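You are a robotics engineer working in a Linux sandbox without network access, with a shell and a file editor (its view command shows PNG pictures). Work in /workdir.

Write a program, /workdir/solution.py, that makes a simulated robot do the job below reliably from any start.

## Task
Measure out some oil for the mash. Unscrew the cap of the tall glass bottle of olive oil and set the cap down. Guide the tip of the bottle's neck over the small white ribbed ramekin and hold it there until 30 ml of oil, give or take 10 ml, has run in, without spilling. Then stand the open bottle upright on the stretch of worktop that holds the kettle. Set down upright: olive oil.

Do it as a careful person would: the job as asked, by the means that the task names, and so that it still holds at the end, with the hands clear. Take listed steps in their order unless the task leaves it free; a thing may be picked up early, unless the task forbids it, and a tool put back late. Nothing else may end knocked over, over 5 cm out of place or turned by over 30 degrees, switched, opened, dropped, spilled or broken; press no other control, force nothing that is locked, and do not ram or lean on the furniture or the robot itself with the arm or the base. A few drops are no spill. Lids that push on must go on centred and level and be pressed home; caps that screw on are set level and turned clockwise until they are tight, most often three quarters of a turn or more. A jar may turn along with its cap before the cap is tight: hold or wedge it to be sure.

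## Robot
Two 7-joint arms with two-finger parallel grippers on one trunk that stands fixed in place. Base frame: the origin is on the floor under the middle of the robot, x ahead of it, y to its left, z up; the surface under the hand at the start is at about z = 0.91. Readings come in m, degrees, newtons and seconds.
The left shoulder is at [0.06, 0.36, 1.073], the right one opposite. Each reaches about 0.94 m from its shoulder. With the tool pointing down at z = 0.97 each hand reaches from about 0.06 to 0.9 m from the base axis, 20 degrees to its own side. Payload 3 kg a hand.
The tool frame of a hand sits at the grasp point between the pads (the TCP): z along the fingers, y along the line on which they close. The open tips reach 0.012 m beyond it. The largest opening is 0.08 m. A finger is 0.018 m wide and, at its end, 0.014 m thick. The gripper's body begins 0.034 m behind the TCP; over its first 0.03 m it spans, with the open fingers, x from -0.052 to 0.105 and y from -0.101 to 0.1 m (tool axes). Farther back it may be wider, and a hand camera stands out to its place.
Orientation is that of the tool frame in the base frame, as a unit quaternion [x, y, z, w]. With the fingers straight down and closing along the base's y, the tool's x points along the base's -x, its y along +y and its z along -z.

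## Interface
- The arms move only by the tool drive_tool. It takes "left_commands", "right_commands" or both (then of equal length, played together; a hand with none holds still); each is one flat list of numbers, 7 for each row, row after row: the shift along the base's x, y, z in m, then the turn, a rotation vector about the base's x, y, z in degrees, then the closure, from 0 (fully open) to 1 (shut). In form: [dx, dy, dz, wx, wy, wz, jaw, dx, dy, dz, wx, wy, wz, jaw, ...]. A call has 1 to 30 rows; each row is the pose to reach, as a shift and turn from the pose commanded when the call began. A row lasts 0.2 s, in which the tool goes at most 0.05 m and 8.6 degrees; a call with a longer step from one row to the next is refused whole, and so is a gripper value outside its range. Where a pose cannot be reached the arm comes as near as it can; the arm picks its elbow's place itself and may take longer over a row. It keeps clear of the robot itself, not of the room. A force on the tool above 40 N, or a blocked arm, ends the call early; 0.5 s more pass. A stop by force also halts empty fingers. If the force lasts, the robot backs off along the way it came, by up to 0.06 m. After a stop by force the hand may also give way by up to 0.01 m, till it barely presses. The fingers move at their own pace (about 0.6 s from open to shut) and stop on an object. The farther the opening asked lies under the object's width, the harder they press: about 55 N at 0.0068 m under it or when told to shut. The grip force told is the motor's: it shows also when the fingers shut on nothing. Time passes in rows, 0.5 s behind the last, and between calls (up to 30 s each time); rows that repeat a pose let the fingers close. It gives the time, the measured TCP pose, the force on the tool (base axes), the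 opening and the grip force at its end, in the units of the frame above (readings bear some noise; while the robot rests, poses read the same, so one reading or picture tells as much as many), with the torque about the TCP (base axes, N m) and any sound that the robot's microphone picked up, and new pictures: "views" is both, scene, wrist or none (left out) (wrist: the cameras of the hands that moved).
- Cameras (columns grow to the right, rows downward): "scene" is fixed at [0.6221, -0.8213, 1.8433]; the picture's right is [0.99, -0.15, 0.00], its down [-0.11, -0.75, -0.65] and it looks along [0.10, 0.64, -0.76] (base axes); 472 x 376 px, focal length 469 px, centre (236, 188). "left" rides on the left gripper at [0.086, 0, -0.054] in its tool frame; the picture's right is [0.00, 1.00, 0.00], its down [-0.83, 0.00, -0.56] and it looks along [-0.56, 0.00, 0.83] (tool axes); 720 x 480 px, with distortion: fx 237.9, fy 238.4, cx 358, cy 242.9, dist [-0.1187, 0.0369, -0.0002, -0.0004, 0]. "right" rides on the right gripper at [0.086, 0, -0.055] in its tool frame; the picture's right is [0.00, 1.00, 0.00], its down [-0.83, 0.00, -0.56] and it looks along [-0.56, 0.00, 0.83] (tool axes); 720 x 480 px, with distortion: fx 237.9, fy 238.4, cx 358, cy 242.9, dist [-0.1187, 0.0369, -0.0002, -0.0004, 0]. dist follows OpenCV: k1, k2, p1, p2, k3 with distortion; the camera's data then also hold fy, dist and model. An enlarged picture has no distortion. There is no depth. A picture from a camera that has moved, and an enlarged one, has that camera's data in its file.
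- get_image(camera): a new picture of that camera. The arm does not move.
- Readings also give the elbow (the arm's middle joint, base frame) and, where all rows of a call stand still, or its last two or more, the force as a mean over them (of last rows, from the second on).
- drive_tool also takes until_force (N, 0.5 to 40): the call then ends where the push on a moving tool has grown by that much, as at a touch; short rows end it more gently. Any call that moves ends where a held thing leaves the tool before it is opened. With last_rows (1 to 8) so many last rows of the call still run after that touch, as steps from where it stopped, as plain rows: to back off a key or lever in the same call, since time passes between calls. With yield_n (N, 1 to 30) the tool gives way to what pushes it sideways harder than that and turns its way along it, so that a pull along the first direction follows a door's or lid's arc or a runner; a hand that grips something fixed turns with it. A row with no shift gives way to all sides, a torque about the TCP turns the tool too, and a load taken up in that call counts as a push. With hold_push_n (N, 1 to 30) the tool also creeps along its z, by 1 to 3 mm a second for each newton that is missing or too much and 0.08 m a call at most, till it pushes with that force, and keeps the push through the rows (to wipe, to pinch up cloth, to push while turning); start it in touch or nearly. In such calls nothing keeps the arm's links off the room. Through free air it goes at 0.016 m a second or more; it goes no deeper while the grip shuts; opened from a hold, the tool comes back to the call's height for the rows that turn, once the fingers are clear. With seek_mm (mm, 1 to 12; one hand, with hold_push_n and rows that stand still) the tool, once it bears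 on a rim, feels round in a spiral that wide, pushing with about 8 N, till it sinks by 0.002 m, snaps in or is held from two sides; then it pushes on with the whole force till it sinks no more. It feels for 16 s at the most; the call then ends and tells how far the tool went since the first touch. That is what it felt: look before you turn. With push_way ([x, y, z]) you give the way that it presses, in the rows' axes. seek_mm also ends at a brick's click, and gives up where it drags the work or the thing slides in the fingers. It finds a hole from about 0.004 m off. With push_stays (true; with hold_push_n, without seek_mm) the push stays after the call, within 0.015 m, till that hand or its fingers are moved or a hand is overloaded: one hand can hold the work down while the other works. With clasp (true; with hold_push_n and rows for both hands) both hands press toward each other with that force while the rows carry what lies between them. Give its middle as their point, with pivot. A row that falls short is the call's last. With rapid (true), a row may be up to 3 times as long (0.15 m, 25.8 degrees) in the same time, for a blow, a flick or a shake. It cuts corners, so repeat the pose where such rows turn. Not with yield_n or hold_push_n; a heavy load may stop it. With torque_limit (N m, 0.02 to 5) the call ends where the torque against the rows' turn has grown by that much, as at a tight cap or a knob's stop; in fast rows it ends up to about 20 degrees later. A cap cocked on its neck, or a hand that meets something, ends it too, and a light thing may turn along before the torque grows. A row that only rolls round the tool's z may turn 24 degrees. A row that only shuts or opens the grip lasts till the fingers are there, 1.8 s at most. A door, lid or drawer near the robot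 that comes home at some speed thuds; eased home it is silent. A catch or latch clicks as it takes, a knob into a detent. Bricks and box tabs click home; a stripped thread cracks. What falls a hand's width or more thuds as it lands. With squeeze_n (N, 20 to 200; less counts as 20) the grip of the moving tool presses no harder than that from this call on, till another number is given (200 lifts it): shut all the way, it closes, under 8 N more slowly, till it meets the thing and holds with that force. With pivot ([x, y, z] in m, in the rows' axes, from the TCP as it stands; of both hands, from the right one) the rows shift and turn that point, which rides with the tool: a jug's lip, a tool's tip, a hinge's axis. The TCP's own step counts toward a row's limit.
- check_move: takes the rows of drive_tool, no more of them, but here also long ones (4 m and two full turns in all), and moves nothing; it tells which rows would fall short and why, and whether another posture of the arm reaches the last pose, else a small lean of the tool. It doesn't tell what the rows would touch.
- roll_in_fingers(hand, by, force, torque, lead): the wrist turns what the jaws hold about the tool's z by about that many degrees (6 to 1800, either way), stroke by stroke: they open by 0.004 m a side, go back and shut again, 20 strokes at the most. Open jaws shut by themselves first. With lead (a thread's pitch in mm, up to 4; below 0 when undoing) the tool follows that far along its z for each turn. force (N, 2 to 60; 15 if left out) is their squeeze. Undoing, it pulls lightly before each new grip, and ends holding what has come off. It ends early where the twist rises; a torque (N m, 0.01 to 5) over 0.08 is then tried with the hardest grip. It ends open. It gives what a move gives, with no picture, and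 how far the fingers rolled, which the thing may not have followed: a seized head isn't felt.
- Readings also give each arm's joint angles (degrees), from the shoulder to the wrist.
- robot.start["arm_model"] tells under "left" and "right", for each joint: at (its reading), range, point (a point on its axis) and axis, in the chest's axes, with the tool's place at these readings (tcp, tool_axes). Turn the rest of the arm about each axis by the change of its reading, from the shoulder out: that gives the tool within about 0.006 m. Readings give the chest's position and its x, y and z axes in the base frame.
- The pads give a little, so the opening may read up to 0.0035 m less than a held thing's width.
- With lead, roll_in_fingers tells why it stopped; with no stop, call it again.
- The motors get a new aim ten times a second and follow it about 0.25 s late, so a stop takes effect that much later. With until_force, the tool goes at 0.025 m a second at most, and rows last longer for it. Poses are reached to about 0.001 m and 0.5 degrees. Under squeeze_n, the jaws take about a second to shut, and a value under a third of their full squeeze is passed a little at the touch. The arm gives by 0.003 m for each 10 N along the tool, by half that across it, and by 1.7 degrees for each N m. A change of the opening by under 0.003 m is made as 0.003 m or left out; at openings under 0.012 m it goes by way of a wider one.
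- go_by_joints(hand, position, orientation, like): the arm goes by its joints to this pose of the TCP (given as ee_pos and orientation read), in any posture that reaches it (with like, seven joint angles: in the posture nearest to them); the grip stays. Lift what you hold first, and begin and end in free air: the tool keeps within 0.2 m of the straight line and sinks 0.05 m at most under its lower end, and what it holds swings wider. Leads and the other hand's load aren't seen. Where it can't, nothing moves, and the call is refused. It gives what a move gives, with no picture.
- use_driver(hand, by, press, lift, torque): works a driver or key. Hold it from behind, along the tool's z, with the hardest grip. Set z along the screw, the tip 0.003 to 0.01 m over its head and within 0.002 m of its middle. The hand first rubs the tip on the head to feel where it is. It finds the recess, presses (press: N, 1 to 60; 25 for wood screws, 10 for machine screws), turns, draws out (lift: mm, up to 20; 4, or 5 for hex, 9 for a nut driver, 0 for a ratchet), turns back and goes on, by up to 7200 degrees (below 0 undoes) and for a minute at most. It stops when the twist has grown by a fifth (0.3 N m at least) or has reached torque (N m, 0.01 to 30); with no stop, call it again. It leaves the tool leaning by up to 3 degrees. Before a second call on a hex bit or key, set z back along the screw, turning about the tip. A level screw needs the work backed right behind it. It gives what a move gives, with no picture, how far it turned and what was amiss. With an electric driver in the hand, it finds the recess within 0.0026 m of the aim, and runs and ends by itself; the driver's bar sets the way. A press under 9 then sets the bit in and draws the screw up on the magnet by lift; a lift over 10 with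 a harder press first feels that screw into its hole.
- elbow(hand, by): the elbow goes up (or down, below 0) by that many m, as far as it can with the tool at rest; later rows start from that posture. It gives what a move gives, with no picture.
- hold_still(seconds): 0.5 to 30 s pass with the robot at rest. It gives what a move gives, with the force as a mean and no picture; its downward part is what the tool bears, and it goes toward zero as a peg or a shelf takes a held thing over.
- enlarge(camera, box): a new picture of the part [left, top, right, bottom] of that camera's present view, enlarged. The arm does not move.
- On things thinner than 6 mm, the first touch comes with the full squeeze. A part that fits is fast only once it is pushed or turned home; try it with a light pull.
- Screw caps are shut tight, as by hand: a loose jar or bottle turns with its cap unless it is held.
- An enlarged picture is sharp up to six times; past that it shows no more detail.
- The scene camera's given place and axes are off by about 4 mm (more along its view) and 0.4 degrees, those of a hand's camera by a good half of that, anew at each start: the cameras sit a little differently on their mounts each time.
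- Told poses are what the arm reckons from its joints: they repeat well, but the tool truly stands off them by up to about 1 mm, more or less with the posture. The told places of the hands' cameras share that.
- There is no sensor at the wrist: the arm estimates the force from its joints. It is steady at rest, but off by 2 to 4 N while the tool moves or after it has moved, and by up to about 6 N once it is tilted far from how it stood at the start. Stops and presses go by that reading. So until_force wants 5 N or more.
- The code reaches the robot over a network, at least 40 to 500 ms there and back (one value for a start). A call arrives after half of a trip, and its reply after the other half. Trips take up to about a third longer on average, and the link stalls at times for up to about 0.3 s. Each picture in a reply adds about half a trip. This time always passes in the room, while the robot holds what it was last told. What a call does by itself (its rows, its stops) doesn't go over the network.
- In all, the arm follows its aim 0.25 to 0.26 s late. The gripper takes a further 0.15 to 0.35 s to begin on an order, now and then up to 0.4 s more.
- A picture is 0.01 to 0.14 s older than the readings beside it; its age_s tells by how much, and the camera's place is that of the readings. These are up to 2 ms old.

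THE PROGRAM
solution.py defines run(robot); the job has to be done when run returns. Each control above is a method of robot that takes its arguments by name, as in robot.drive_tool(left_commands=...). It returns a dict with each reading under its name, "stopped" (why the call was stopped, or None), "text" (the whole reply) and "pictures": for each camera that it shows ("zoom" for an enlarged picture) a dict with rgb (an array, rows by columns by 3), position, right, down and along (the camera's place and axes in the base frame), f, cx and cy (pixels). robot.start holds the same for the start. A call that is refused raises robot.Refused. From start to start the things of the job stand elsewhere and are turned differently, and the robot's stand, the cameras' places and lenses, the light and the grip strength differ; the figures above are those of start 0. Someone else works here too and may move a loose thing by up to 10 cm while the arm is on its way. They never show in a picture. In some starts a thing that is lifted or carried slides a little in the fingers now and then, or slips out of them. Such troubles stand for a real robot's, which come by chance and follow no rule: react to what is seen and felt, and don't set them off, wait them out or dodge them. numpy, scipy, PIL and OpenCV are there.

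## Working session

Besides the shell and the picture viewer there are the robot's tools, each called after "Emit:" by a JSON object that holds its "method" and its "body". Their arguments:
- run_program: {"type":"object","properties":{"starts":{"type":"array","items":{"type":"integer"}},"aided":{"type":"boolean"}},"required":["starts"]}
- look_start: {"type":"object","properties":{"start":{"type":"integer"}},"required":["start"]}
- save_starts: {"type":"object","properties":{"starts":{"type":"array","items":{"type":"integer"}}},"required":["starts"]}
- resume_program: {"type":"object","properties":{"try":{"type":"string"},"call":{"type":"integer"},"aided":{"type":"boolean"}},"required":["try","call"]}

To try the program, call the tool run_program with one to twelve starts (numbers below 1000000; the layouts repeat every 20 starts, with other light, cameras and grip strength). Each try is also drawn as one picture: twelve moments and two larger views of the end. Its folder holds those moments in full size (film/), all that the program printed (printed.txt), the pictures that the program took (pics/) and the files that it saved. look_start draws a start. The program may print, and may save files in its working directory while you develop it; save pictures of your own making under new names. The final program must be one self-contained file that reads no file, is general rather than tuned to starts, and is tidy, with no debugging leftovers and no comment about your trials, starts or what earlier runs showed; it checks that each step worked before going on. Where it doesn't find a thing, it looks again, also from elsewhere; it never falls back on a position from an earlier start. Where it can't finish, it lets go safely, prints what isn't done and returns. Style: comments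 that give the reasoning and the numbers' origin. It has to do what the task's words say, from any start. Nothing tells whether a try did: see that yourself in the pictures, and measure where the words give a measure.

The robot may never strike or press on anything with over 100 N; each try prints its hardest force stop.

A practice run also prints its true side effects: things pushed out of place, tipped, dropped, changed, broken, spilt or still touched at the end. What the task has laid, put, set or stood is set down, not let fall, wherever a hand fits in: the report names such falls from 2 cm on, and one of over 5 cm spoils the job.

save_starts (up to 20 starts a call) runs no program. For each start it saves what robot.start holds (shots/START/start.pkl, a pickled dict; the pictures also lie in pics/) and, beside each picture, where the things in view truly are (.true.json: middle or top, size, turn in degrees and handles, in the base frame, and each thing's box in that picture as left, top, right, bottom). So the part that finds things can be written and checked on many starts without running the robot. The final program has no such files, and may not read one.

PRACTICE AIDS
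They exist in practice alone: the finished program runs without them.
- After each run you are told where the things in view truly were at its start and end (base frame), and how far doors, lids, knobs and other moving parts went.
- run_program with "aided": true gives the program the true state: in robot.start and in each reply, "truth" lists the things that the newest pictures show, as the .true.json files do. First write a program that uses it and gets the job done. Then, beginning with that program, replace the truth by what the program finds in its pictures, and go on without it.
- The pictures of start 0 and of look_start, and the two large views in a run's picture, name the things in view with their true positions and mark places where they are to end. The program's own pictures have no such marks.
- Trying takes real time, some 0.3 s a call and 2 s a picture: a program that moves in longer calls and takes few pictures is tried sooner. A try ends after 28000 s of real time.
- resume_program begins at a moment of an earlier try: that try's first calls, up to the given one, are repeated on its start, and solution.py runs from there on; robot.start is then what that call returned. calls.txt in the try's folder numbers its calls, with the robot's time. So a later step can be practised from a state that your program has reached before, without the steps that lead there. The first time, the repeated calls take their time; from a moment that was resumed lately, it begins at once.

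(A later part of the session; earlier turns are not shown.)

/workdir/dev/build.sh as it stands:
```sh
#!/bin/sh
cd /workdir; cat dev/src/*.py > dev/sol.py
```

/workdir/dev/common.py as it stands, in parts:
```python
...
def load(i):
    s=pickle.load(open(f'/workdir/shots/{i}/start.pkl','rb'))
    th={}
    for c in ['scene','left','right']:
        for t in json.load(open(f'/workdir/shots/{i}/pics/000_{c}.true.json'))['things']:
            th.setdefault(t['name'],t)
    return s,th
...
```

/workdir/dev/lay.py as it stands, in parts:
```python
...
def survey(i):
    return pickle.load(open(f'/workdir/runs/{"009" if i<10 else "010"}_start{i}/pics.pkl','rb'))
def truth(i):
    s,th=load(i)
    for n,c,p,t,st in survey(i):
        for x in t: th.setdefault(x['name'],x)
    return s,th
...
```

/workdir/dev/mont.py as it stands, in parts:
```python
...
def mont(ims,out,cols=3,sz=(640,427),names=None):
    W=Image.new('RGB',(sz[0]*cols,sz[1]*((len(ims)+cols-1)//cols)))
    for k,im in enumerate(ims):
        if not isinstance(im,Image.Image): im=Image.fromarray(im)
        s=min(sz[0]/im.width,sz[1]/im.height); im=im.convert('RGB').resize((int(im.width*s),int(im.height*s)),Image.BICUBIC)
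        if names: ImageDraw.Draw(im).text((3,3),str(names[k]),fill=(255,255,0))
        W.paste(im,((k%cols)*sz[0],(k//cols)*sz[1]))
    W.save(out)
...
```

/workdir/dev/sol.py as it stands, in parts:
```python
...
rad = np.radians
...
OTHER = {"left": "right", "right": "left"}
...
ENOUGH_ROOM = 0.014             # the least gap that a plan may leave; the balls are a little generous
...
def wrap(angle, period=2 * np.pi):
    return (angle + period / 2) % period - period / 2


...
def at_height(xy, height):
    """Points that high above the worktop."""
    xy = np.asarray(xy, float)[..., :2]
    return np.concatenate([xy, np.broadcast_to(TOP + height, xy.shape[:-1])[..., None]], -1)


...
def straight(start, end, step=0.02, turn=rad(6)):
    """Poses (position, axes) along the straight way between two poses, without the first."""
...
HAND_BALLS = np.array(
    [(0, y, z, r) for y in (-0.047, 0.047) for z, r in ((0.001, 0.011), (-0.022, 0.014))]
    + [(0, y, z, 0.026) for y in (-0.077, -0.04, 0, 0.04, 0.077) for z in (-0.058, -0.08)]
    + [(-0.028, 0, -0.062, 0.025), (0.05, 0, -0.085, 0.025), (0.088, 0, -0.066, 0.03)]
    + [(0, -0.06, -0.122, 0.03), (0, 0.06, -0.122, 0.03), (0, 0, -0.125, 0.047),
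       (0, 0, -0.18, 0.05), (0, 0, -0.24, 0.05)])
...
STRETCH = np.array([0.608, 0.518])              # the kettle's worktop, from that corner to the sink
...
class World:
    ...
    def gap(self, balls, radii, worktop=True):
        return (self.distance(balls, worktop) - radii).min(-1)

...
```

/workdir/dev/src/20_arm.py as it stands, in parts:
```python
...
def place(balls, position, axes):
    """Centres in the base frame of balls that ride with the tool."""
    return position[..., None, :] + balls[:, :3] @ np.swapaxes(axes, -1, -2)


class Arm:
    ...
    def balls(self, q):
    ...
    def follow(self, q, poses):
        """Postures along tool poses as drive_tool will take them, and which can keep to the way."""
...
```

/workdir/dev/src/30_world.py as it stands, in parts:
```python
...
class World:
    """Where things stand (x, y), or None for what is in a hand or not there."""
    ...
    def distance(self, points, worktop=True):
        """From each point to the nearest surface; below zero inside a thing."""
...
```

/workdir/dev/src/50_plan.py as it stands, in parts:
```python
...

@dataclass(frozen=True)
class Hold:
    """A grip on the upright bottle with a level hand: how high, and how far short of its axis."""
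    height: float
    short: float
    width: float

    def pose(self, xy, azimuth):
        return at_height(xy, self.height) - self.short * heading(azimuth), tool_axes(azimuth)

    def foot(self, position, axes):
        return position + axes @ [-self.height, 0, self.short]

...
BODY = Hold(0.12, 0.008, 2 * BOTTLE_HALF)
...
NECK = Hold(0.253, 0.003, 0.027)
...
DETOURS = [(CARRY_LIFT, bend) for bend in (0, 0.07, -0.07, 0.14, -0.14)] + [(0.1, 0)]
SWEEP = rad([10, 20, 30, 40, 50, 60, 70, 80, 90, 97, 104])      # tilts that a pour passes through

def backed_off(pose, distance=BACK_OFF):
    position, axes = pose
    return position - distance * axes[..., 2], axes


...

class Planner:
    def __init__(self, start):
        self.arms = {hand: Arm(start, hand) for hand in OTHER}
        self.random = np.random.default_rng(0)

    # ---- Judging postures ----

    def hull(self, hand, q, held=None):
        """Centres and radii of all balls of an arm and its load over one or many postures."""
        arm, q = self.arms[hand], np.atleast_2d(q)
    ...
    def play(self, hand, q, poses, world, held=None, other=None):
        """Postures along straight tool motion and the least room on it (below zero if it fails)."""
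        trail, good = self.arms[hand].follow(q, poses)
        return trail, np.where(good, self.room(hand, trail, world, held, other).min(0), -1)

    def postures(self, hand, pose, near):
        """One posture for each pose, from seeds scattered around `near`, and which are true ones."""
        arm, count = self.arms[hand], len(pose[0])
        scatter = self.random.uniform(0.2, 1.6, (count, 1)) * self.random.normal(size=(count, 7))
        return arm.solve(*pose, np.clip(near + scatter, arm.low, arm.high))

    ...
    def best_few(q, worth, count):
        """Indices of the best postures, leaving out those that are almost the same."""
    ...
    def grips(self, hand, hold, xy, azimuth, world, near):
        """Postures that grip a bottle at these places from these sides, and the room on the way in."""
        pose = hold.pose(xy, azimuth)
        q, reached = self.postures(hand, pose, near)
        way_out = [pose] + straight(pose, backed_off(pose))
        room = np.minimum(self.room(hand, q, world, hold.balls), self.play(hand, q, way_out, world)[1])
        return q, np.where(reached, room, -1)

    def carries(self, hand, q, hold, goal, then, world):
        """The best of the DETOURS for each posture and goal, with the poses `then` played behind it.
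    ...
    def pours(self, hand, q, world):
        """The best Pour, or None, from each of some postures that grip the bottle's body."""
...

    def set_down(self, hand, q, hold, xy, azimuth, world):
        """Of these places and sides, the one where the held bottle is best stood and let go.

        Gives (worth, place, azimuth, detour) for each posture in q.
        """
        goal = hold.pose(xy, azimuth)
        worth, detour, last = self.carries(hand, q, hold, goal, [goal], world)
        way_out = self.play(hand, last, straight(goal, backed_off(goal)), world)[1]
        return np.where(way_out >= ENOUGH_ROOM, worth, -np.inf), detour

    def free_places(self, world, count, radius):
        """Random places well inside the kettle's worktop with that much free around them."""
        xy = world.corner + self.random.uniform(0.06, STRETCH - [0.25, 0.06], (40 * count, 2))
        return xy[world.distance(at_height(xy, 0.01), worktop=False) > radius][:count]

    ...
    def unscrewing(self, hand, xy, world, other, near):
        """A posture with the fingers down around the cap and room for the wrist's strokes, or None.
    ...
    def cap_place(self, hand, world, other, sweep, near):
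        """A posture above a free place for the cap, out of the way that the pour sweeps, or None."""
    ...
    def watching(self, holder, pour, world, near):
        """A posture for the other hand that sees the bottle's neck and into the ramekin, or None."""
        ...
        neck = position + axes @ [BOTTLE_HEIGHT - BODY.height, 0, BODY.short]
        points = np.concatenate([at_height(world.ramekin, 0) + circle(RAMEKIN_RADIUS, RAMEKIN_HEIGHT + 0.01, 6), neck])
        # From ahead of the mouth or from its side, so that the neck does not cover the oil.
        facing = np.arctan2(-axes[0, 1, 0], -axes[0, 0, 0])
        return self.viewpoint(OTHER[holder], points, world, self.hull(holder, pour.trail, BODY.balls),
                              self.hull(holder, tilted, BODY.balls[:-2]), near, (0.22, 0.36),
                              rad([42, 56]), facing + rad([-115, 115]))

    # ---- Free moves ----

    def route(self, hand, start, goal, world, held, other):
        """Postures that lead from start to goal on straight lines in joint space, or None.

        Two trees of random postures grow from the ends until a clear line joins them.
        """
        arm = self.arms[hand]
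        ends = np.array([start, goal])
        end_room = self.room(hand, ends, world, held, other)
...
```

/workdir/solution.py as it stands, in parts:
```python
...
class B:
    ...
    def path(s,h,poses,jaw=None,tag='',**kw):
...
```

```bash
cd /workdir; cat dev/exp_base.py; cat dev/lay.py; cat dev/mont.py; cat dev/common.py; ls runs; ls runs/007_start5 runs/007_start5/film; cat runs/007_start5/printed.txt | head -60
```

```text
import numpy as np, pickle, time
from scipy.spatial.transform import Rotation as Rot
np.set_printoptions(suppress=True,linewidth=200,precision=4)
def side(az,pitch=0,up=1):
    a=np.radians(az);p=np.radians(pitch)
    z=np.array([np.cos(a)*np.cos(p),np.sin(a)*np.cos(p),-np.sin(p)]); x=up*np.array([np.cos(a)*np.sin(p),np.sin(a)*np.sin(p),np.cos(p)])
    return np.stack([x,np.cross(z,x),z],1)
class B:
    def __init__(s,robot):
        s.r=robot; s.st=dict(robot.start); s.jaw={h:(0 if s.st[h+'_finger_force']<5 else 1) for h in ('left','right')}; s.pics=[]
    def up(s,r,tag='',hand=None):
        s.st.update({k:v for k,v in r.items() if k!='pictures'})
        for h in ([hand] if hand else []):
            print(tag,'t',r.get('time'),h,r[h+'_ee_pos'],'F',r[h+'_ft_force'],'M',r[h+'_moment'],'gap',r[h+'_finger_gap'],r[h+'_finger_force'],'q',r[h+'_joint angles'],'stop',r['stopped'])
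        extra=[l for l in r['text'].split('\n') if not l.startswith(('left_','right_','chest','time','taken','stops so','left joints allow','right joints allow')) and 'times; it has' not in l]
        if extra: print('   TEXT',extra)
        return r
    def pose(s,h): return np.array(s.st[h+'_ee_pos']),Rot.from_quat(s.st[h+'_orientation']).as_matrix()
    def path(s,h,poses,jaw=None,tag='',**kw):
        if jaw is not None: s.jaw[h]=jaw
        for i in range(0,len(poses),30):
            p0,R0=s.pose(h); rows=[]
            for p,R in poses[i:i+30]:
                rows+=[*(p-p0),*Rot.from_matrix(R@R0.T).as_rotvec(degrees=True),s.jaw[h]]
            r=s.up(s.r.drive_tool(**{h+'_commands':[float(x) for x in rows]},**kw),tag,h)
            if r['stopped'] or 'out of reach' in r['text']: break
        return r
    def move(s,h,p=None,R=None,jaw=None,v=0.03,w=6,n=1,tag='',**kw):
        p0,R0=s.pose(h); p=p0 if p is None else np.array(p); R=R0 if R is None else R
        rv=Rot.from_matrix(R@R0.T).as_rotvec()
        n=int(max(n,np.ceil(np.linalg.norm(p-p0)/v),np.ceil(np.degrees(np.linalg.norm(rv))/w)))
        return s.path(h,[(p0+(p-p0)*k/n,Rot.from_rotvec(rv*k/n).as_matrix()@R0) for k in range(1,n+1)],jaw,tag,**kw)
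    def joints(s,h,p,R,like=None):
        kw={} if like is None else {'like':[float(x) for x in like]}
        return s.up(s.r.go_by_joints(hand=h,position=[float(x) for x in p],orientation=[float(x) for x in Rot.from_matrix(R).as_quat()],**kw),'joints',h)
    def look(s,c,name=''):
        r=s.up(s.r.get_image(camera=c)); p=r['pictures'][c]; s.pics.append((name,c,p,r.get('truth'),dict(s.st))); return p
    def zoom(s,c,box,name=''):
        r=s.up(s.r.enlarge(camera=c,box=[int(x) for x in box])); p=r['pictures']['zoom']; s.pics.append((name,c,p,r.get('truth'),dict(s.st))); return p
    def save(s): pickle.dump(s.pics,open('pics.pkl','wb'))
def proj(p,P):
    P=np.asarray(P,float); d=P-np.asarray(p['position'])
    z=d@np.asarray(p['along']); x=d@np.asarray(p['right'])/z; y=d@np.asarray(p['down'])/z
    if p.get('dist') is not None:
        k1,k2,p1,p2,k3=p['dist']; r=x*x+y*y; g=1+k1*r+k2*r*r+k3*r**3
        x,y=x*g+2*p1*x*y+p2*(r+2*x*x), y*g+p1*(r+2*y*y)+2*p2*x*y
    return np.stack([p['cx']+p['f']*x,p['cy']+p.get('fy',p['f'])*y],-1)
def things(r):
    t=r['truth']
    if isinstance(t,dict):
        t=t.get('things') or [x for v in t.values() for x in (v['things'] if isinstance(v,dict) else v)]
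    return {x['name']:x for x in t}
import pickle,sys,json; sys.path.insert(0,'/workdir/dev')
from common import *
def survey(i):
    return pickle.load(open(f'/workdir/runs/{"009" if i<10 else "010"}_start{i}/pics.pkl','rb'))
def truth(i):
    s,th=load(i)
    for n,c,p,t,st in survey(i):
        for x in t: th.setdefault(x['name'],x)
    return s,th
if __name__=='__main__':
  for i in range(20):
    s,th=truth(i)
    if i==0:
        for k,v in th.items(): print(k,v)
    g=lambda n:th[n].get('centre',th[n].get('top'))[:2] if n in th else None
    print(i,'w',g('right kitchen unit worktop')[1],'B',g('olive oil bottle'),th['olive oil bottle']['yaw']%90,'R',g('ramekin'),'T',g('tumbler'),'K',g('kettle base'),'L',np.round(s['left_ee_pos'],2),np.round(s['right_ee_pos'],2))
import sys
from PIL import Image,ImageDraw
def mont(ims,out,cols=3,sz=(640,427),names=None):
    W=Image.new('RGB',(sz[0]*cols,sz[1]*((len(ims)+cols-1)//cols)))
    for k,im in enumerate(ims):
        if not isinstance(im,Image.Image): im=Image.fromarray(im)
        s=min(sz[0]/im.width,sz[1]/im.height); im=im.convert('RGB').resize((int(im.width*s),int(im.height*s)),Image.BICUBIC)
        if names: ImageDraw.Draw(im).text((3,3),str(names[k]),fill=(255,255,0))
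        W.paste(im,((k%cols)*sz[0],(k//cols)*sz[1]))
    W.save(out)
if __name__=='__main__':
    fs=sys.argv[1:]
    mont([Image.open(f) for f in fs],'/workdir/dev/a.png',names=[f.split('/')[-1] for f in fs])
import pickle,json,numpy as np,cv2
from PIL import Image
def load(i):
    s=pickle.load(open(f'/workdir/shots/{i}/start.pkl','rb'))
    th={}
    for c in ['scene','left','right']:
        for t in json.load(open(f'/workdir/shots/{i}/pics/000_{c}.true.json'))['things']:
            th.setdefault(t['name'],t)
    return s,th
def proj(p,P):
    P=np.asarray(P,float); d=P-np.asarray(p['position'])
    z=d@np.asarray(p['along']); x=d@np.asarray(p['right'])/z; y=d@np.asarray(p['down'])/z
    if p.get('dist') is not None:
        k1,k2,p1,p2,k3=p['dist']; r=x*x+y*y; g=1+k1*r+k2*r*r+k3*r**3
        x,y=x*g+2*p1*x*y+p2*(r+2*x*x), y*g+p1*(r+2*y*y)+2*p2*x*y
    return np.stack([p['cx']+p['f']*x,p['cy']+p.get('fy',p['f'])*y],-1)
def ray(p,uv):
    uv=np.asarray(uv,float)
    x=(uv[...,0]-p['cx'])/p['f']; y=(uv[...,1]-p['cy'])/p.get('fy',p['f'])
    if p.get('dist') is not None:
        k1,k2,p1,p2,k3=p['dist']; a,b=x.copy(),y.copy()
        for _ in range(30):
            r=a*a+b*b; g=1+k1*r+k2*r*r+k3*r**3
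            a,b=(x-2*p1*a*b-p2*(r+2*a*a))/g,(y-p1*(r+2*b*b)-2*p2*a*b)/g
        x,y=a,b
    d=x[...,None]*np.asarray(p['right'])+y[...,None]*np.asarray(p['down'])+np.asarray(p['along'])
    return d/np.linalg.norm(d,axis=-1,keepdims=True)
def tri(os,ds):
    A=np.zeros((3,3));b=np.zeros(3)
    for o,d in zip(os,ds):
        M=np.eye(3)-np.outer(d,d);A+=M;b+=M@o
    x=np.linalg.solve(A,b)
    return x,[float(np.linalg.norm(np.cross(x-o,d))) for o,d in zip(os,ds)]
def box(img,p,lo,hi,col,s=1):
    for a in range(3):
        for i in (0,1):
            for j in (0,1):
                P=np.zeros((30,3)); b,c=[k for k in range(3) if k!=a]
                P[:,a]=np.linspace(lo[a],hi[a],30);P[:,b]=(lo,hi)[i][b];P[:,c]=(lo,hi)[j][c]
                ok=((P-p['position'])@p['along'])>0.1
                if ok.sum()>1: cv2.polylines(img,[np.clip(proj(p,P[ok])*s,-1e4,1e4).astype(np.int32)],False,col,1)
002_start5
003_start5
004_start5
005_start5
006_start5
007_start5
008_start5
009_start0
009_start1
009_start2
009_start3
009_start4
009_start5
009_start6
009_start7
009_start8
009_start9
010_start10
010_start11
010_start12
010_start13
010_start14
010_start15
010_start16
010_start17
010_start18
010_start19
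runs/007_start5:
calls.txt
film
film.png
pics
pics.pkl
printed.txt
solution.py

runs/007_start5/film:
00_15s.png
01_57s.png
02_71s.png
03_84s.png
04_98s.png
05_112s.png
06_120s.png
07_134s.png
08_149s.png
09_168s.png
10_188s.png
11_199s.png
up t 98.3 right [0.5303, -0.3101, 1.2505] F [-0.2, -0.3, -0.9] M [-0.05, -0.09, -0.03] gap 0.0554 0.0 q [-19.6, -16.7, 21.6, 108.9, 6.2, 86.7, 0.7] stop None
lift t 99.4 left [0.6395, -0.124, 1.0448] F [0.8, -0.3, 0.1] M [-0.33, -0.23, -0.36] gap 0.0616 49.0 q [-18.3, 51.1, 66.0, 100.3, 109.2, 26.3, 17.4] stop None
carry t 101.5 left [0.6309, -0.0004, 1.0448] F [1.4, -3.3, 1.1] M [-0.38, -0.36, -0.33] gap 0.0616 49.1 q [-39.6, 43.4, 71.0, 117.0, 101.9, 35.2, 23.8] stop None
carry t 103.4 left [0.6295, 0.1, 1.0446] F [-0.1, -0.9, -0.8] M [-0.37, -0.08, -0.29] gap 0.0616 48.7 q [-50.9, 39.6, 66.7, 119.7, 76.3, 53.8, 42.4] stop None
BOT [{'name': 'olive oil bottle', 'centre': [0.63, 0.092, 1.054], 'size': [0.062, 0.062, 0.288], 'yaw': -85.0, 'tilt': 0, 'foot_top_z': [0.91, 1.198]}]
mouth [0.1534 0.0014 0.008 ]
carry t 105.7 left [0.6301, 0.2004, 1.0703] F [0.9, -1.0, -4.7] M [-0.25, -0.17, -0.38] gap 0.0616 48.4 q [-56.4, 26.3, 61.4, 114.4, 52.5, 67.3, 60.1] stop None
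tilt t 108.6 left [0.7798, 0.2418, 1.0303] F [1.3, -0.1, -5.2] M [-0.18, 0.0, -0.11] gap 0.0616 49.1 q [-22.4, 41.4, 35.8, 75.2, 8.0, 69.1, 87.7] stop None
watch t 112.1 right [0.7041, 0.0425, 1.2382] F [-3.3, 0.6, 1.6] M [-0.16, -0.54, -0.11] gap 0.0796 0.0 q [6.7, 28.0, 35.1, 68.2, -15.3, 63.5, -1.1] stop None
watch t 113.4 right [0.7043, 0.0441, 1.1581] F [-2.7, 0.9, 1.3] M [-0.18, -0.44, -0.22] gap 0.0796 0.1 q [3.2, 27.7, 36.4, 81.3, -16.8, 51.4, 0.5] stop None
BOT [{'name': 'olive oil bottle', 'centre': [0.778, 0.23, 1.028], 'size': [0.062, 0.062, 0.288], 'yaw': -95.0, 'tilt': 60, 'foot_top_z': [0.93, 1.127]}]
th70 t 115.7 left [0.7806, 0.2519, 1.0125] F [0.0, -0.6, -4.3] M [-0.19, -0.18, -0.04] gap 0.0616 49.0 q [-18.3, 39.9, 31.3, 76.5, 0.7, 67.3, 91.0] stop None
th80 t 120.1 left [0.7808, 0.2586, 0.9924] F [-0.1, 0.2, -4.2] M [-0.26, -0.17, -0.09] gap 0.0616 49.2 q [-14.8, 39.8, 28.5, 77.5, -8.6, 66.1, 96.6] stop None
th84 t 124.1 left [0.7804, 0.2577, 0.9869] F [-0.5, -0.4, -3.6] M [0.0, -0.14, -0.07] gap 0.0616 48.7 q [-12.5, 39.5, 26.7, 77.7, -12.1, 65.9, 98.4] stop None
th86 t 127.9 left [0.7805, 0.2587, 0.9928] F [-0.4, 0.8, -4.4] M [-0.12, -0.14, -0.1] gap 0.0616 49.3 q [-11.5, 39.1, 25.9, 77.2, -13.2, 66.8, 99.2] stop None
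th88 t 131.7 left [0.7809, 0.2588, 0.9976] F [1.5, -0.3, -5.0] M [-0.13, 0.08, 0.06] gap 0.0616 49.1 q [-10.6, 38.9, 25.2, 76.4, -14.3, 68.0, 100.2] stop None
th90 t 135.5 left [0.7809, 0.2593, 1.0024] F [0.8, 0.5, -4.3] M [-0.15, 0.12, 0.04] gap 0.0616 49.1 q [-9.2, 38.8, 24.3, 75.3, -16.0, 69.5, 100.8] stop None
th91 t 139.3 left [0.781, 0.2586, 1.0049] F [0.8, -0.2, -3.9] M [-0.05, 0.08, -0.15] gap 0.0616 48.9 q [-9.0, 38.4, 24.1, 75.6, -16.5, 69.3, 101.2] stop None
th92 t 143.1 left [0.7801, 0.2584, 1.008] F [0.6, 0.5, -4.6] M [-0.2, -0.07, -0.01] gap 0.0616 48.7 q [-8.1, 38.1, 23.5, 75.4, -17.5, 70.0, 102.2] stop None
th93 t 146.9 left [0.7807, 0.2579, 1.0109] F [-0.3, 0.9, -3.3] M [-0.3, -0.2, -0.1] gap 0.0616 48.5 q [-7.5, 38.2, 23.2, 74.6, -18.3, 70.8, 102.2] stop None
th94 t 150.7 left [0.7812, 0.2574, 1.0138] F [-0.1, -0.4, -3.9] M [-0.22, -0.08, -0.11] gap 0.0616 48.9 q [-6.9, 38.3, 22.8, 73.9, -18.7, 71.6, 102.7] stop None
th95 t 154.4 left [0.7812, 0.2575, 1.0163] F [0.2, 0.9, -3.1] M [-0.2, -0.1, -0.05] gap 0.0616 48.7 q [-6.3, 38.0, 22.4, 74.0, -19.8, 71.8, 103.1] stop None
th96 t 158.2 left [0.7795, 0.2574, 1.019] F [0.1, -0.6, -4.5] M [0.02, -0.11, -0.02] gap 0.0616 49.2 q [-6.2, 37.5, 22.3, 74.4, -20.0, 71.8, 103.3] stop None
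th97 t 162.0 left [0.7808, 0.2557, 1.0219] F [-0.3, -0.1, -3.6] M [-0.06, -0.06, -0.14] gap 0.0616 49.4 q [-5.1, 37.8, 21.6, 73.3, -21.2, 72.9, 103.9] stop None
th98 t 165.8 left [0.7806, 0.2555, 1.0241] F [0.0, -0.7, -4.4] M [0.09, -0.01, -0.06] gap 0.0616 49.2 q [-4.4, 38.0, 21.2, 72.3, -21.7, 74.1, 104.5] stop None
th99 t 169.6 left [0.7808, 0.2562, 1.0275] F [0.4, -0.5, -4.0] M [0.11, -0.02, -0.24] gap 0.0616 49.1 q [-4.1, 37.7, 20.9, 72.4, -22.3, 74.1, 104.8] stop None
th100 t 173.3 left [0.7806, 0.2554, 1.029] F [-0.2, -1.3, -2.7] M [0.11, -0.2, -0.07] gap 0.0616 48.9 q [-3.3, 38.0, 20.6, 71.4, -23.2, 75.4, 104.7] stop None
th100 t 177.5 left [0.7806, 0.2551, 1.0292] F [0.6, -1.1, -3.0] M [0.01, 0.12, 0.07] gap 0.0616 49.2 q [-3.4, 37.5, 20.5, 72.5, -23.4, 74.4, 105.1] stop None
th100 t 181.3 left [0.7805, 0.2551, 1.0295] F [0.1, -0.3, -3.6] M [-0.12, -0.06, -0.03] gap 0.0616 48.6 q [-3.6, 37.6, 20.7, 72.1, -23.0, 74.6, 104.7] stop None
th100 t 185.0 left [0.7812, 0.2546, 1.0294] F [-0.3, -0.2, -3.1] M [-0.09, -0.15, -0.11] gap 0.0616 49.4 q [-3.1, 38.1, 20.4, 71.2, -23.2, 75.5, 105.2] stop None
th80 t 190.0 left [0.7799, 0.2571, 0.9922] F [0.8, -0.4, -3.8] M [-0.23, 0.09, 0.03] gap 0.0616 48.7 q [-13.6, 39.4, 26.9, 77.6, -7.3, 66.0, 95.7] stop None
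th60 t 195.0 left [0.7799, 0.242, 1.0307] F [0.0, 0.1, -3.5] M [-0.2, -0.11, -0.12] gap 0.0616 48.7 q [-23.1, 41.6, 36.8, 75.4, 7.0, 68.9, 88.6] stop None
BOT [{'name': 'olive oil bottle', 'centre': [0.779, 0.229, 1.027], 'size': [0.062, 0.062, 0.288], 'yaw': -95.0, 'tilt': 55, 'foot_top_z': [0.919, 1.135]}]
```

View /workdir/start0/pics/000_scene.png

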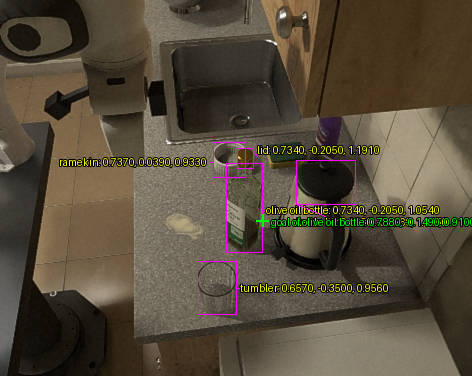

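```bash
cd /workdir; python3 -c "
import pickle,sys
sys.path.insert(0,'dev')
from mont import mont
P=pickle.load(open('runs/007_start5/pics.pkl','rb'))
print([(n,c,p['rgb'].shape) for n,c,p,t,s in P])
Z=[(n,p['rgb']) for n,c,p,t,s in P]
idx=[0,1,2,12,13,14,15,16,len(Z)-1]
mont([Z[i][1] for i in idx],'dev/a.png',3,(560,400),[Z[i][0] for i in idx])
"; cat runs/007_start5/solution.py | tail -50
```

```text
[('', 'left', (480, 720, 3)), ('watch', 'right', (480, 720, 3)), ('', 'scene', (376, 472, 3)), ('th70', 'right', (482, 720, 3)), ('th70b', 'right', (482, 720, 3)), ('th80', 'right', (482, 720, 3)), ('th80b', 'right', (482, 720, 3)), ('th84', 'right', (482, 720, 3)), ('th84b', 'right', (482, 720, 3)), ('th86', 'right', (482, 720, 3)), ('th86b', 'right', (482, 720, 3)), ('th88', 'right', (482, 720, 3)), ('th88b', 'right', (482, 720, 3)), ('th90', 'right', (482, 720, 3)), ('th90b', 'right', (482, 720, 3)), ('th91', 'right', (482, 720, 3)), ('th91b', 'right', (482, 720, 3)), ('th92', 'right', (482, 720, 3)), ('th92b', 'right', (482, 720, 3)), ('th93', 'right', (482, 720, 3)), ('th93b', 'right', (482, 720, 3)), ('th94', 'right', (482, 720, 3)), ('th94b', 'right', (482, 720, 3)), ('th95', 'right', (482, 720, 3)), ('th95b', 'right', (482, 720, 3)), ('th96', 'right', (482, 720, 3)), ('th96b', 'right', (482, 720, 3)), ('th97', 'right', (482, 720, 3)), ('th97b', 'right', (482, 720, 3)), ('th98', 'right', (482, 720, 3)), ('th98b', 'right', (482, 720, 3)), ('th99', 'right', (482, 720, 3)), ('th99b', 'right', (482, 720, 3)), ('th100', 'right', (482, 720, 3)), ('th100b', 'right', (482, 720, 3)), ('th100', 'right', (482, 720, 3)), ('th100b', 'right', (482, 720, 3)), ('th100', 'right', (482, 720, 3)), ('th100b', 'right', (482, 720, 3)), ('th100', 'right', (482, 720, 3)), ('th100b', 'right',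 (482, 720, 3)), ('th80', 'right', (482, 720, 3)), ('th80b', 'right', (482, 720, 3)), ('th60', 'right', (482, 720, 3)), ('th60b', 'right', (482, 720, 3)), ('', 'right', (480, 720, 3)), ('', 'left', (480, 720, 3))]
        x,y=x*g+2*p1*x*y+p2*(r+2*x*x), y*g+p1*(r+2*y*y)+2*p2*x*y
    return np.stack([p['cx']+p['f']*x,p['cy']+p.get('fy',p['f'])*y],-1)
def things(r):
    t=r['truth']
    if isinstance(t,dict):
        t=t.get('things') or [x for v in t.values() for x in (v['things'] if isinstance(v,dict) else v)]
    return {x['name']:x for x in t}
def lookat(target,az,el,dist,ang=10):
    R=side(az,el+ang,-1)
    a=np.radians(az);e=np.radians(el)
    cam=np.array(target)-dist*np.array([np.cos(a)*np.cos(e),np.sin(a)*np.cos(e),-np.sin(e)])
    return cam-R@np.array([0.086,0,-0.054]),R
def bot(b,c='scene'):
    b.look(c); t=[x for x in b.pics[-1][3] if x['name']=='olive oil bottle']; print('BOT',t); return t[0]
def run(robot):
    b=B(robot)
    DOWN=side(0,90,-1)
    ram=np.array([0.765,0.094,0.956])
    try:
        b.move('right',[0.53,-0.31,1.25],DOWN,jaw=0.3,tag='up')
        for k in range(4):
            p,R=b.pose('left')
            r=b.move('left',p+[0,0,0.015],v=0.01,tag='lift')
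            if not r['stopped']: r=b.move('left',[0.63,0.0,1.045],R,tag='carry',v=0.02)
            if not r['stopped']: r=b.move('left',[0.63,0.10,1.045],side(-85),tag='carry',v=0.02)
            if not r['stopped']: break
            b.move('left',jaw=0,n=3); t=bot(b,'left'); R=side(t['yaw']); g=np.array([*t['centre'][:2],1.03])-0.008*R[:,2]
            b.move('left',g-0.07*R[:,2],R); b.move('left',g,R,v=0.015); b.move('left',jaw=1)
        t=bot(b,'left'); p,R=b.pose('left')
        m=R.T@(np.array(t['centre'])+[0,0,0.144]-p); print('mouth',m)
        az=-95; d=side(az)[:,2]
        def pose(th):
            R=side(az,th); t=np.radians(th)
            mouth=ram-0.012*d; mouth[2]=max(0.995,0.93+0.288*np.cos(t)+0.031*np.sin(t))
            return mouth-R@m,R
        b.move('left',[0.63,0.20,1.07],side(az,20),tag='carry',v=0.02)
        b.move('left',*pose(60),tag='tilt',w=4)
        p,R=lookat(ram,40,50,0.28,15)
        b.move('right',p+[0,0,0.08],R,jaw=0,tag='watch')
        b.move('right',p,R,tag='watch')
        pic=b.look('right','watch'); u,v=proj(pic,ram+[0,0,0.01]); box=[u-75,v-50,u+75,v+50]
        bot(b)
        for th in [70,80,84,86,88,90,91,92,93,94,95,96,97,98,99,100,100,100,100,80,60]:
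            b.move('left',*pose(th),tag=f'th{th}',w=3)
            z=b.zoom('right',box,f'th{th}')
            b.up(robot.hold_still(seconds=1.5))
            z=b.zoom('right',box,f'th{th}b')
        bot(b,'right'); b.look('left')
    finally:
        b.save()
```

View /workdir/dev/a.png

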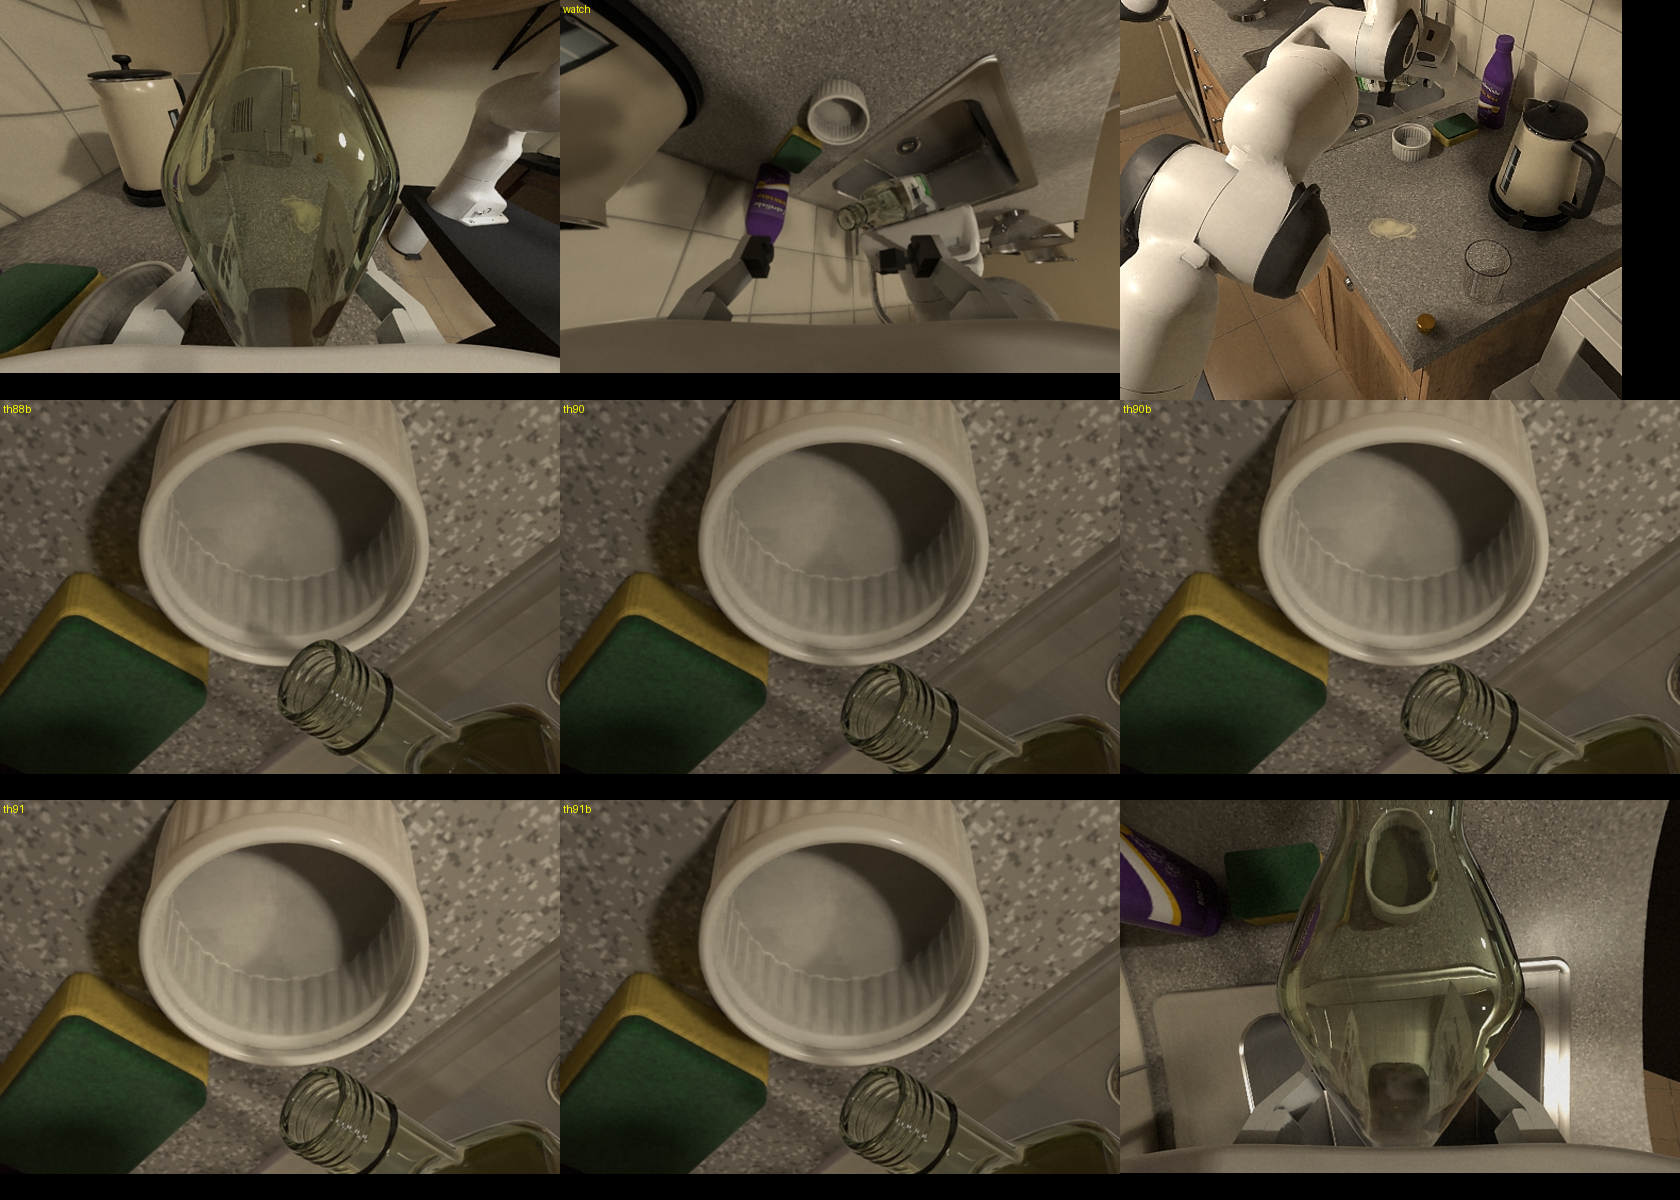

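```bash
cd /workdir; cat solution.py | tail -32; python3 - <<'E'
import re
s=open('dev/src/50_plan.py').read()
a=s.index("    def set_down(self"); b=s.index("    def free_places")
s=s[:a]+'''    def set_downs(self, hand, q, hold, xy, azimuth, world):
        """For postures that hold the bottle: the worth of standing it at these places, gripped from
        these sides, and of letting go there, and the index of the detour to take."""
        goal = hold.pose(xy, azimuth)
        worth, detour, last = self.carries(hand, q, hold, goal, [goal], world)
        way_out = self.play(hand, last, straight(goal, backed_off(goal)), world)[1]
        return np.where(way_out >= ENOUGH_ROOM, worth, -np.inf), detour

'''+s[b:]
s=s.replace('''class Planner:
''','''@dataclass
class Move:
    """How a hand grips the bottle (its posture), and where it then stands it."""
    hand: str
    grip: np.ndarray
    place: np.ndarray = None
    azimuth: float = None
    detour: tuple = None


class Planner:
''')
s=s.replace('''    # ---- Free moves ----
''','''    # ---- The job as a whole.  `now` holds both arms' postures. ----

    def grip_for_job(self, world, now, capped):
        """A Move to grip the bottle's body where it stands such that all later steps are possible."""
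        free, options = replace(world, bottle=None), []
        azimuth = world.yaw + np.repeat(np.arange(4), 80) * np.pi / 2
        for hand in OTHER:
            q, room = self.grips(hand, BODY, np.tile(world.bottle, (len(azimuth), 1)), azimuth, free, now[hand])
            worth = self.worth(room, np.abs(q - now[hand]).sum(1) / 2)
            few = self.best_few(q, worth, 5)
            if len(few) and (not capped or self.unscrewing(OTHER[hand], world.bottle, free, None, now[OTHER[hand]])
                             is not None):
                options += [(worth[i] + pour.worth, hand, q[i], pour)
                            for i, pour in zip(few, self.pours(hand, q[few], free)) if pour]
        for _, hand, grip, pour in sorted(options, key=lambda option: -option[0]):
            helper, holding = OTHER[hand], self.hull(hand, grip)
            if capped and (self.unscrewing(helper, world.bottle, free, holding, now[helper]) is None
                           or self.cap_place(helper, world, holding, self.hull(hand, pour.trail, BODY.balls),
                                             now[helper]) is None):
                continue
            if self.watching(hand, pour, free, now[helper]) is not None:
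                return Move(hand, grip)
        return None

    def move_by_neck(self, world, now, capped):
        """A Move by the neck to a place where grip_for_job succeeds, or None."""
        free, count, moves = replace(world, bottle=None), 300, []
        for hand in OTHER:
            azimuth = self.random.uniform(-np.pi, np.pi, 600)
            q, room = self.grips(hand, NECK, np.tile(world.bottle, (600, 1)), azimuth, free, now[hand])
            few = self.best_few(q, self.worth(room, np.abs(q - now[hand]).sum(1)), 8)
            xy = self.free_places(free, count, 0.075, FRONT_STRIP)
            if not len(few) or not len(xy):
                continue
            pick = self.random.choice(few, len(xy))
            turn = self.random.uniform(-1, 1, len(xy)) * rad(50)
            worth, detour = self.set_downs(hand, q[pick], NECK, xy, azimuth[pick] + turn, free)
            # The room that a hand has at the new place, from the best of the four sides.
            sides = (world.yaw + turn)[:, None] + np.arange(4) * np.pi / 2
            pose = BODY.pose(xy[:, None], sides)
            room = np.minimum(*(free.gap(place(HAND_BALLS, *p), HAND_BALLS[:, 3]) for p in (pose, backed_off(pose))))
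            worth += np.minimum(np.where(np.cos(sides) > -0.2, room, -1).max(1), 0.04)
            moves += [(worth[i], Move(hand, q[pick[i]], xy[i], azimuth[pick[i]] + turn[i], DETOURS[detour[i]]),
                       world.yaw + turn[i]) for i in np.nonzero(np.isfinite(worth))[0]]
        tried = []
        for _, move, yaw in sorted(moves, key=lambda option: -option[0]):
            if len(tried) < 12 and all(np.linalg.norm(move.place - xy) > 0.04 or abs(wrap(yaw - other, np.pi / 2)) > 0.3
                                       for xy, other in tried):
                tried.append((move.place, yaw))
                if self.grip_for_job(replace(world, bottle=move.place, yaw=yaw), now, capped):
                    return move
        return None

    # ---- Free moves ----
''')
s=s.replace('''    def free_places(self, world, count, radius):
        """Random places well inside the kettle's worktop with that much free around them."""
        xy = world.corner + self.random.uniform(0.06, STRETCH - [0.25, 0.06], (40 * count, 2))
''','''    def free_places(self, world, count, radius, depth=0.36):
        """Random places well inside the kettle's worktop with that much free around them."""
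        xy = world.corner + self.random.uniform(0.06, [depth, STRETCH[1] - 0.06], (40 * count, 2))
''')
s=s.replace('''SWEEP = rad(''','''FRONT_STRIP = 0.17       # of the worktop: further back the wall cupboard leaves no room to turn the cap
SWEEP = rad(''')
open('dev/src/50_plan.py','w').write(s)
E
cat > dev/tp.py <<'E'
import sys,time; sys.path.insert(0,'/workdir/dev')
from lay import *; from sol import *
np.set_printoptions(suppress=True,precision=3,linewidth=200)
TUM=[(.658,-.2),(.745,-.2),(.518,-.2),(.686,-.147),(.608,-.2),(.66,-.2),(.601,-.2),(.56,-.2),(.575,-.2),(.606,-.2),(.534,-.2),(.753,-.2),(.529,-.2),(.692,-.239),(.729,-.2),(.62,-.2),(.736,-.2),(.689,-.144),(.744,-.2),(.534,-.2)]
def known(i):
    s,th=truth(i); yw=th['right kitchen unit worktop']['top'][1]; g=lambda n:np.array(th[n]['centre'][:2])
    return World(np.array([.478,yw-.261]),np.array([.898,yw-.073]),np.array(TUM[i])+[0,yw],g('ramekin'),g('olive oil bottle'),rad(th['olive oil bottle']['yaw']-90))
def random_world(seed):
    r=np.random.default_rng(seed); yw=r.choice([-.099,-.149,-.199])
    while 1:
        k=np.array([.898,yw-.073]); t=np.array([r.uniform(.52,.76),yw-r.choice([.2,.2,.2,.15,.24])])
        b=np.array([r.uniform(.52,.81),yw+r.uniform(-.15,.24)]); m=np.array([r.uniform(.53,.78),yw+r.uniform(-.08,.23)])
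        w=World(np.array([.478,yw-.261]),k,t)
        if .11<np.linalg.norm(b-m)<.32 and w.distance(at_height(b,.05),False)>.055 and w.distance(at_height(m,.03),False)>.06:
            return replace(w,ramekin=m,bottle=b,yaw=r.uniform(0,6.28))
def nowof(i):
    st=survey(i)[-1][4]; return {h:rad(st[h+'_joint angles']) for h in OTHER}
D=lambda q:np.degrees(q).round().astype(int)
if __name__=='__main__':
    a,b=map(int,sys.argv[1:3])
    for n in range(a,b):
        w=known(n) if n<20 else random_world(n); P=Planner(truth(n%20)[0]); now=nowof(n%20)
        t=time.time(); m=P.grip_for_job(w,now,True); t1=time.time()-t; s=''
        if m is None:
            m=P.move_by_neck(w,now,True)
            s='NONE' if m is None else 'neck -> %s az %d %s'%(m.place,np.degrees(wrap(m.azimuth)),m.detour)
        t2=time.time()-t
        if m:
            arm=P.arms[m.hand]; p,R=arm.pose(m.grip); pre=arm.follow(m.grip,straight((p,R),backed_off((p,R))))[0][-1]
            r=P.route(m.hand,now[m.hand],pre,w,None,P.hull(OTHER[m.hand],now[OTHER[m.hand]]))
            s='%s az %d %s route %s '%(m.hand,np.degrees(np.arctan2(R[1,2],R[0,2])),D(m.grip),r and len(r))+s
        print(n,w.bottle,w.ramekin,'%.1f %.1f %.1f'%(t1,t2,time.time()-t),s,flush=True)
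E
sh dev/build.sh; OMP_NUM_THREADS=1 timeout 550 python3 dev/tp.py 0 20
```

```text
        r=s.up(s.r.enlarge(camera=c,box=[int(x) for x in box])); p=r['pictures']['zoom']; s.pics.append((name,c,p,r.get('truth'),dict(s.st))); return p
    def save(s): pickle.dump(s.pics,open('pics.pkl','wb'))
def proj(p,P):
    P=np.asarray(P,float); d=P-np.asarray(p['position'])
    z=d@np.asarray(p['along']); x=d@np.asarray(p['right'])/z; y=d@np.asarray(p['down'])/z
    if p.get('dist') is not None:
        k1,k2,p1,p2,k3=p['dist']; r=x*x+y*y; g=1+k1*r+k2*r*r+k3*r**3
        x,y=x*g+2*p1*x*y+p2*(r+2*x*x), y*g+p1*(r+2*y*y)+2*p2*x*y
    return np.stack([p['cx']+p['f']*x,p['cy']+p.get('fy',p['f'])*y],-1)
def things(r):
    t=r['truth']
    if isinstance(t,dict):
        t=t.get('things') or [x for v in t.values() for x in (v['things'] if isinstance(v,dict) else v)]
    return {x['name']:x for x in t}
def run(robot):
    b=B(robot)
    R=side(0,78,-1)
    tg={'left':np.array([0.45,0.12,1.45])-R@[0.086,0,-0.054],'right':np.array([0.45,-0.28,1.45])-R@[0.086,0,-0.054]}
    rows={}
    for h in tg:
        p0,R0=b.pose(h); rv=Rot.from_matrix(R@R0.T).as_rotvec(degrees=True)
        rows[h+'_commands']=[float(x) for k in range(1,9) for x in [*((tg[h]-p0)*k/8),*(rv*k/8),0]]
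    b.up(robot.drive_tool(**rows),'s','left')
    th={}
    for h in tg:
        p=b.look(h,'full'); th.update({x['name']:x for x in b.pics[-1][3]})
        def zoom(P,name):
            uv=proj(p,np.array(P)); lo=np.maximum(uv.min(0),0); hi=np.minimum(uv.max(0),[719,479]); b.zoom(h,[*lo,*hi],name)
        zoom([[x,y,0.91] for x in (0.44,0.6,1.1) for y in (-0.52,-0.2,0.12,0.26)]+[[0.9,-0.1,1.2]],'top')
        c=things(robot.start)['olive oil bottle']['centre']
        zoom([[c[0]+x,c[1]+y,z] for x in (-.05,.05) for y in (-.05,.05) for z in (0.91,1.2)],'bottle')
    b.save()
0 [ 0.734 -0.205] [0.737 0.039] 0.2 0.5 0.5 NONE
1 [ 0.605 -0.04 ] [ 0.696 -0.24 ] 1.8 1.8 1.9 left az 17 [  49   24    4  114 -106   78  -41] route 2 
2 [ 0.738 -0.226] [ 0.581 -0.098] 0.2 0.5 0.5 NONE
3 [0.579 0.043] [ 0.754 -0.005] 1.2 1.2 1.3 left az 38 [ 36  24  18 116 -94  96 -41] route 2 
4 [ 0.721 -0.234] [ 0.602 -0.127] 0.2 0.5 0.5 NONE
5 [ 0.642 -0.133] [0.765 0.094] 0.8 1.1 1.1 NONE
6 [ 0.668 -0.253] [0.566 0.074] 0.2 0.5 0.5 NONE
7 [ 0.664 -0.147] [ 0.532 -0.103] 1.3 1.3 1.5 left az -120 [23 62  1 53 86 95 65] route 2 
8 [ 0.503 -0.121] [0.69  0.055] 1.5 1.5 3.6 right az -85 [ 67  34 -20 100 -50 116 -42] route 4 
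9 [0.632 0.14 ] [ 0.527 -0.144] 1.3 1.3 1.6 right az -12 [  56   36   -2   95 -105   71  -46] route 3 
10 [ 0.617 -0.077] [0.673 0.059] 1.5 1.5 1.6 left az -108 [14 37  9 94 88 84 49] route 2 
11 [ 0.59  -0.092] [ 0.736 -0.029] 2.0 2.0 2.2 left az 22 [  49   32   10  103 -100   87  -46] route 2 
12 [ 0.657 -0.22 ] [ 0.628 -0.032] 0.2 0.4 0.4 NONE
13 [ 0.768 -0.089] [ 0.658 -0.119] 0.2 0.5 0.5 NONE
14 [ 0.66  -0.126] [ 0.674 -0.263] 1.1 1.1 1.3 left az 15 [  48   39    5   91 -106   75  -49] route 3 
15 [ 0.632 -0.059] [0.758 0.042] 0.7 1.0 1.0 NONE
16 [ 0.75  -0.087] [ 0.61  -0.106] 0.2 0.5 0.5 NONE
17 [ 0.807 -0.098] [ 0.713 -0.216] 0.2 0.5 0.5 NONE
18 [ 0.722 -0.193] [0.652 0.066] 0.2 0.5 0.5 NONE
19 [ 0.646 -0.335] [ 0.645 -0.088] 0.3 0.6 0.6 NONE
```

```bash
cd /workdir; cat > dev/t2.py <<'E'
from tp import *
for n in (0,6,19):
    w=known(n); P=Planner(truth(n)[0]); now=nowof(n); free=replace(w,bottle=None)
    for hand in OTHER:
        az=P.random.uniform(-np.pi,np.pi,600)
        q,room=P.grips(hand,NECK,np.tile(w.bottle,(600,1)),az,free,now[hand])
        pose=NECK.pose(w.bottle,az)
        print(n,hand,(room>-1).sum(),room.max(),(room>.014).sum(), 'load',free.gap(place(NECK.balls,*pose),NECK.balls[:,3],False).max(), len(P.free_places(free,300,.075,FRONT_STRIP)))
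        few=P.best_few(q,P.worth(room),8)
        if len(few):
            xy=P.free_places(free,300,.075,FRONT_STRIP); pick=P.random.choice(few,len(xy)); turn=P.random.uniform(-1,1,len(xy))*rad(50)
            goal=NECK.pose(xy,az[pick]+turn)
            worth,detour,last=P.carries(hand,q[pick],NECK,goal,[goal],free)
            print('   carries',np.isfinite(worth).sum(), np.isfinite(P.set_downs(hand,q[pick],NECK,xy,az[pick]+turn,free)[0]).sum())
E
cd dev; OMP_NUM_THREADS=1 python3 t2.py
```

```text
0 left 79 0.017000007152557374 59 load 0.017000007152557374 0Traceback (most recent call last):
  File "/workdir/dev/t2.py", line 13, in <module>
    worth,detour,last=P.carries(hand,q[pick],NECK,goal,[goal],free)
                      ~~~~~~~~~^^^^^^^^^^^^^^^^^^^^^^^^^^^^^^^^^^^^
  File "/workdir/dev/sol.py", line 702, in carries
    trail, room = self.play(hand, q, through(start, corners + then), world, hold.balls)
                                     ~~~~~~~^^^^^^^^^^^^^^^^^^^^^^^
  File "/workdir/dev/sol.py", line 585, in through
    return [pose for a, b in zip([start] + corners, corners) for pose in straight(a, b, step, turn)]
                                                                         ~~~~~~~~^^^^^^^^^^^^^^^^^^
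  File "/workdir/dev/sol.py", line 87, in straight
    count = int(np.ceil(max(1, np.linalg.norm(p1 - p0, axis=-1).max() / step,
                               ~~~~~~~~~~~~~~~~~~~~~~~~~~~~~~~~~~~~^^
    return umr_maximum(a, axis, None, out, keepdims, initial, where)
ValueError: zero-size array to reduction operation maximum which has no identity
```

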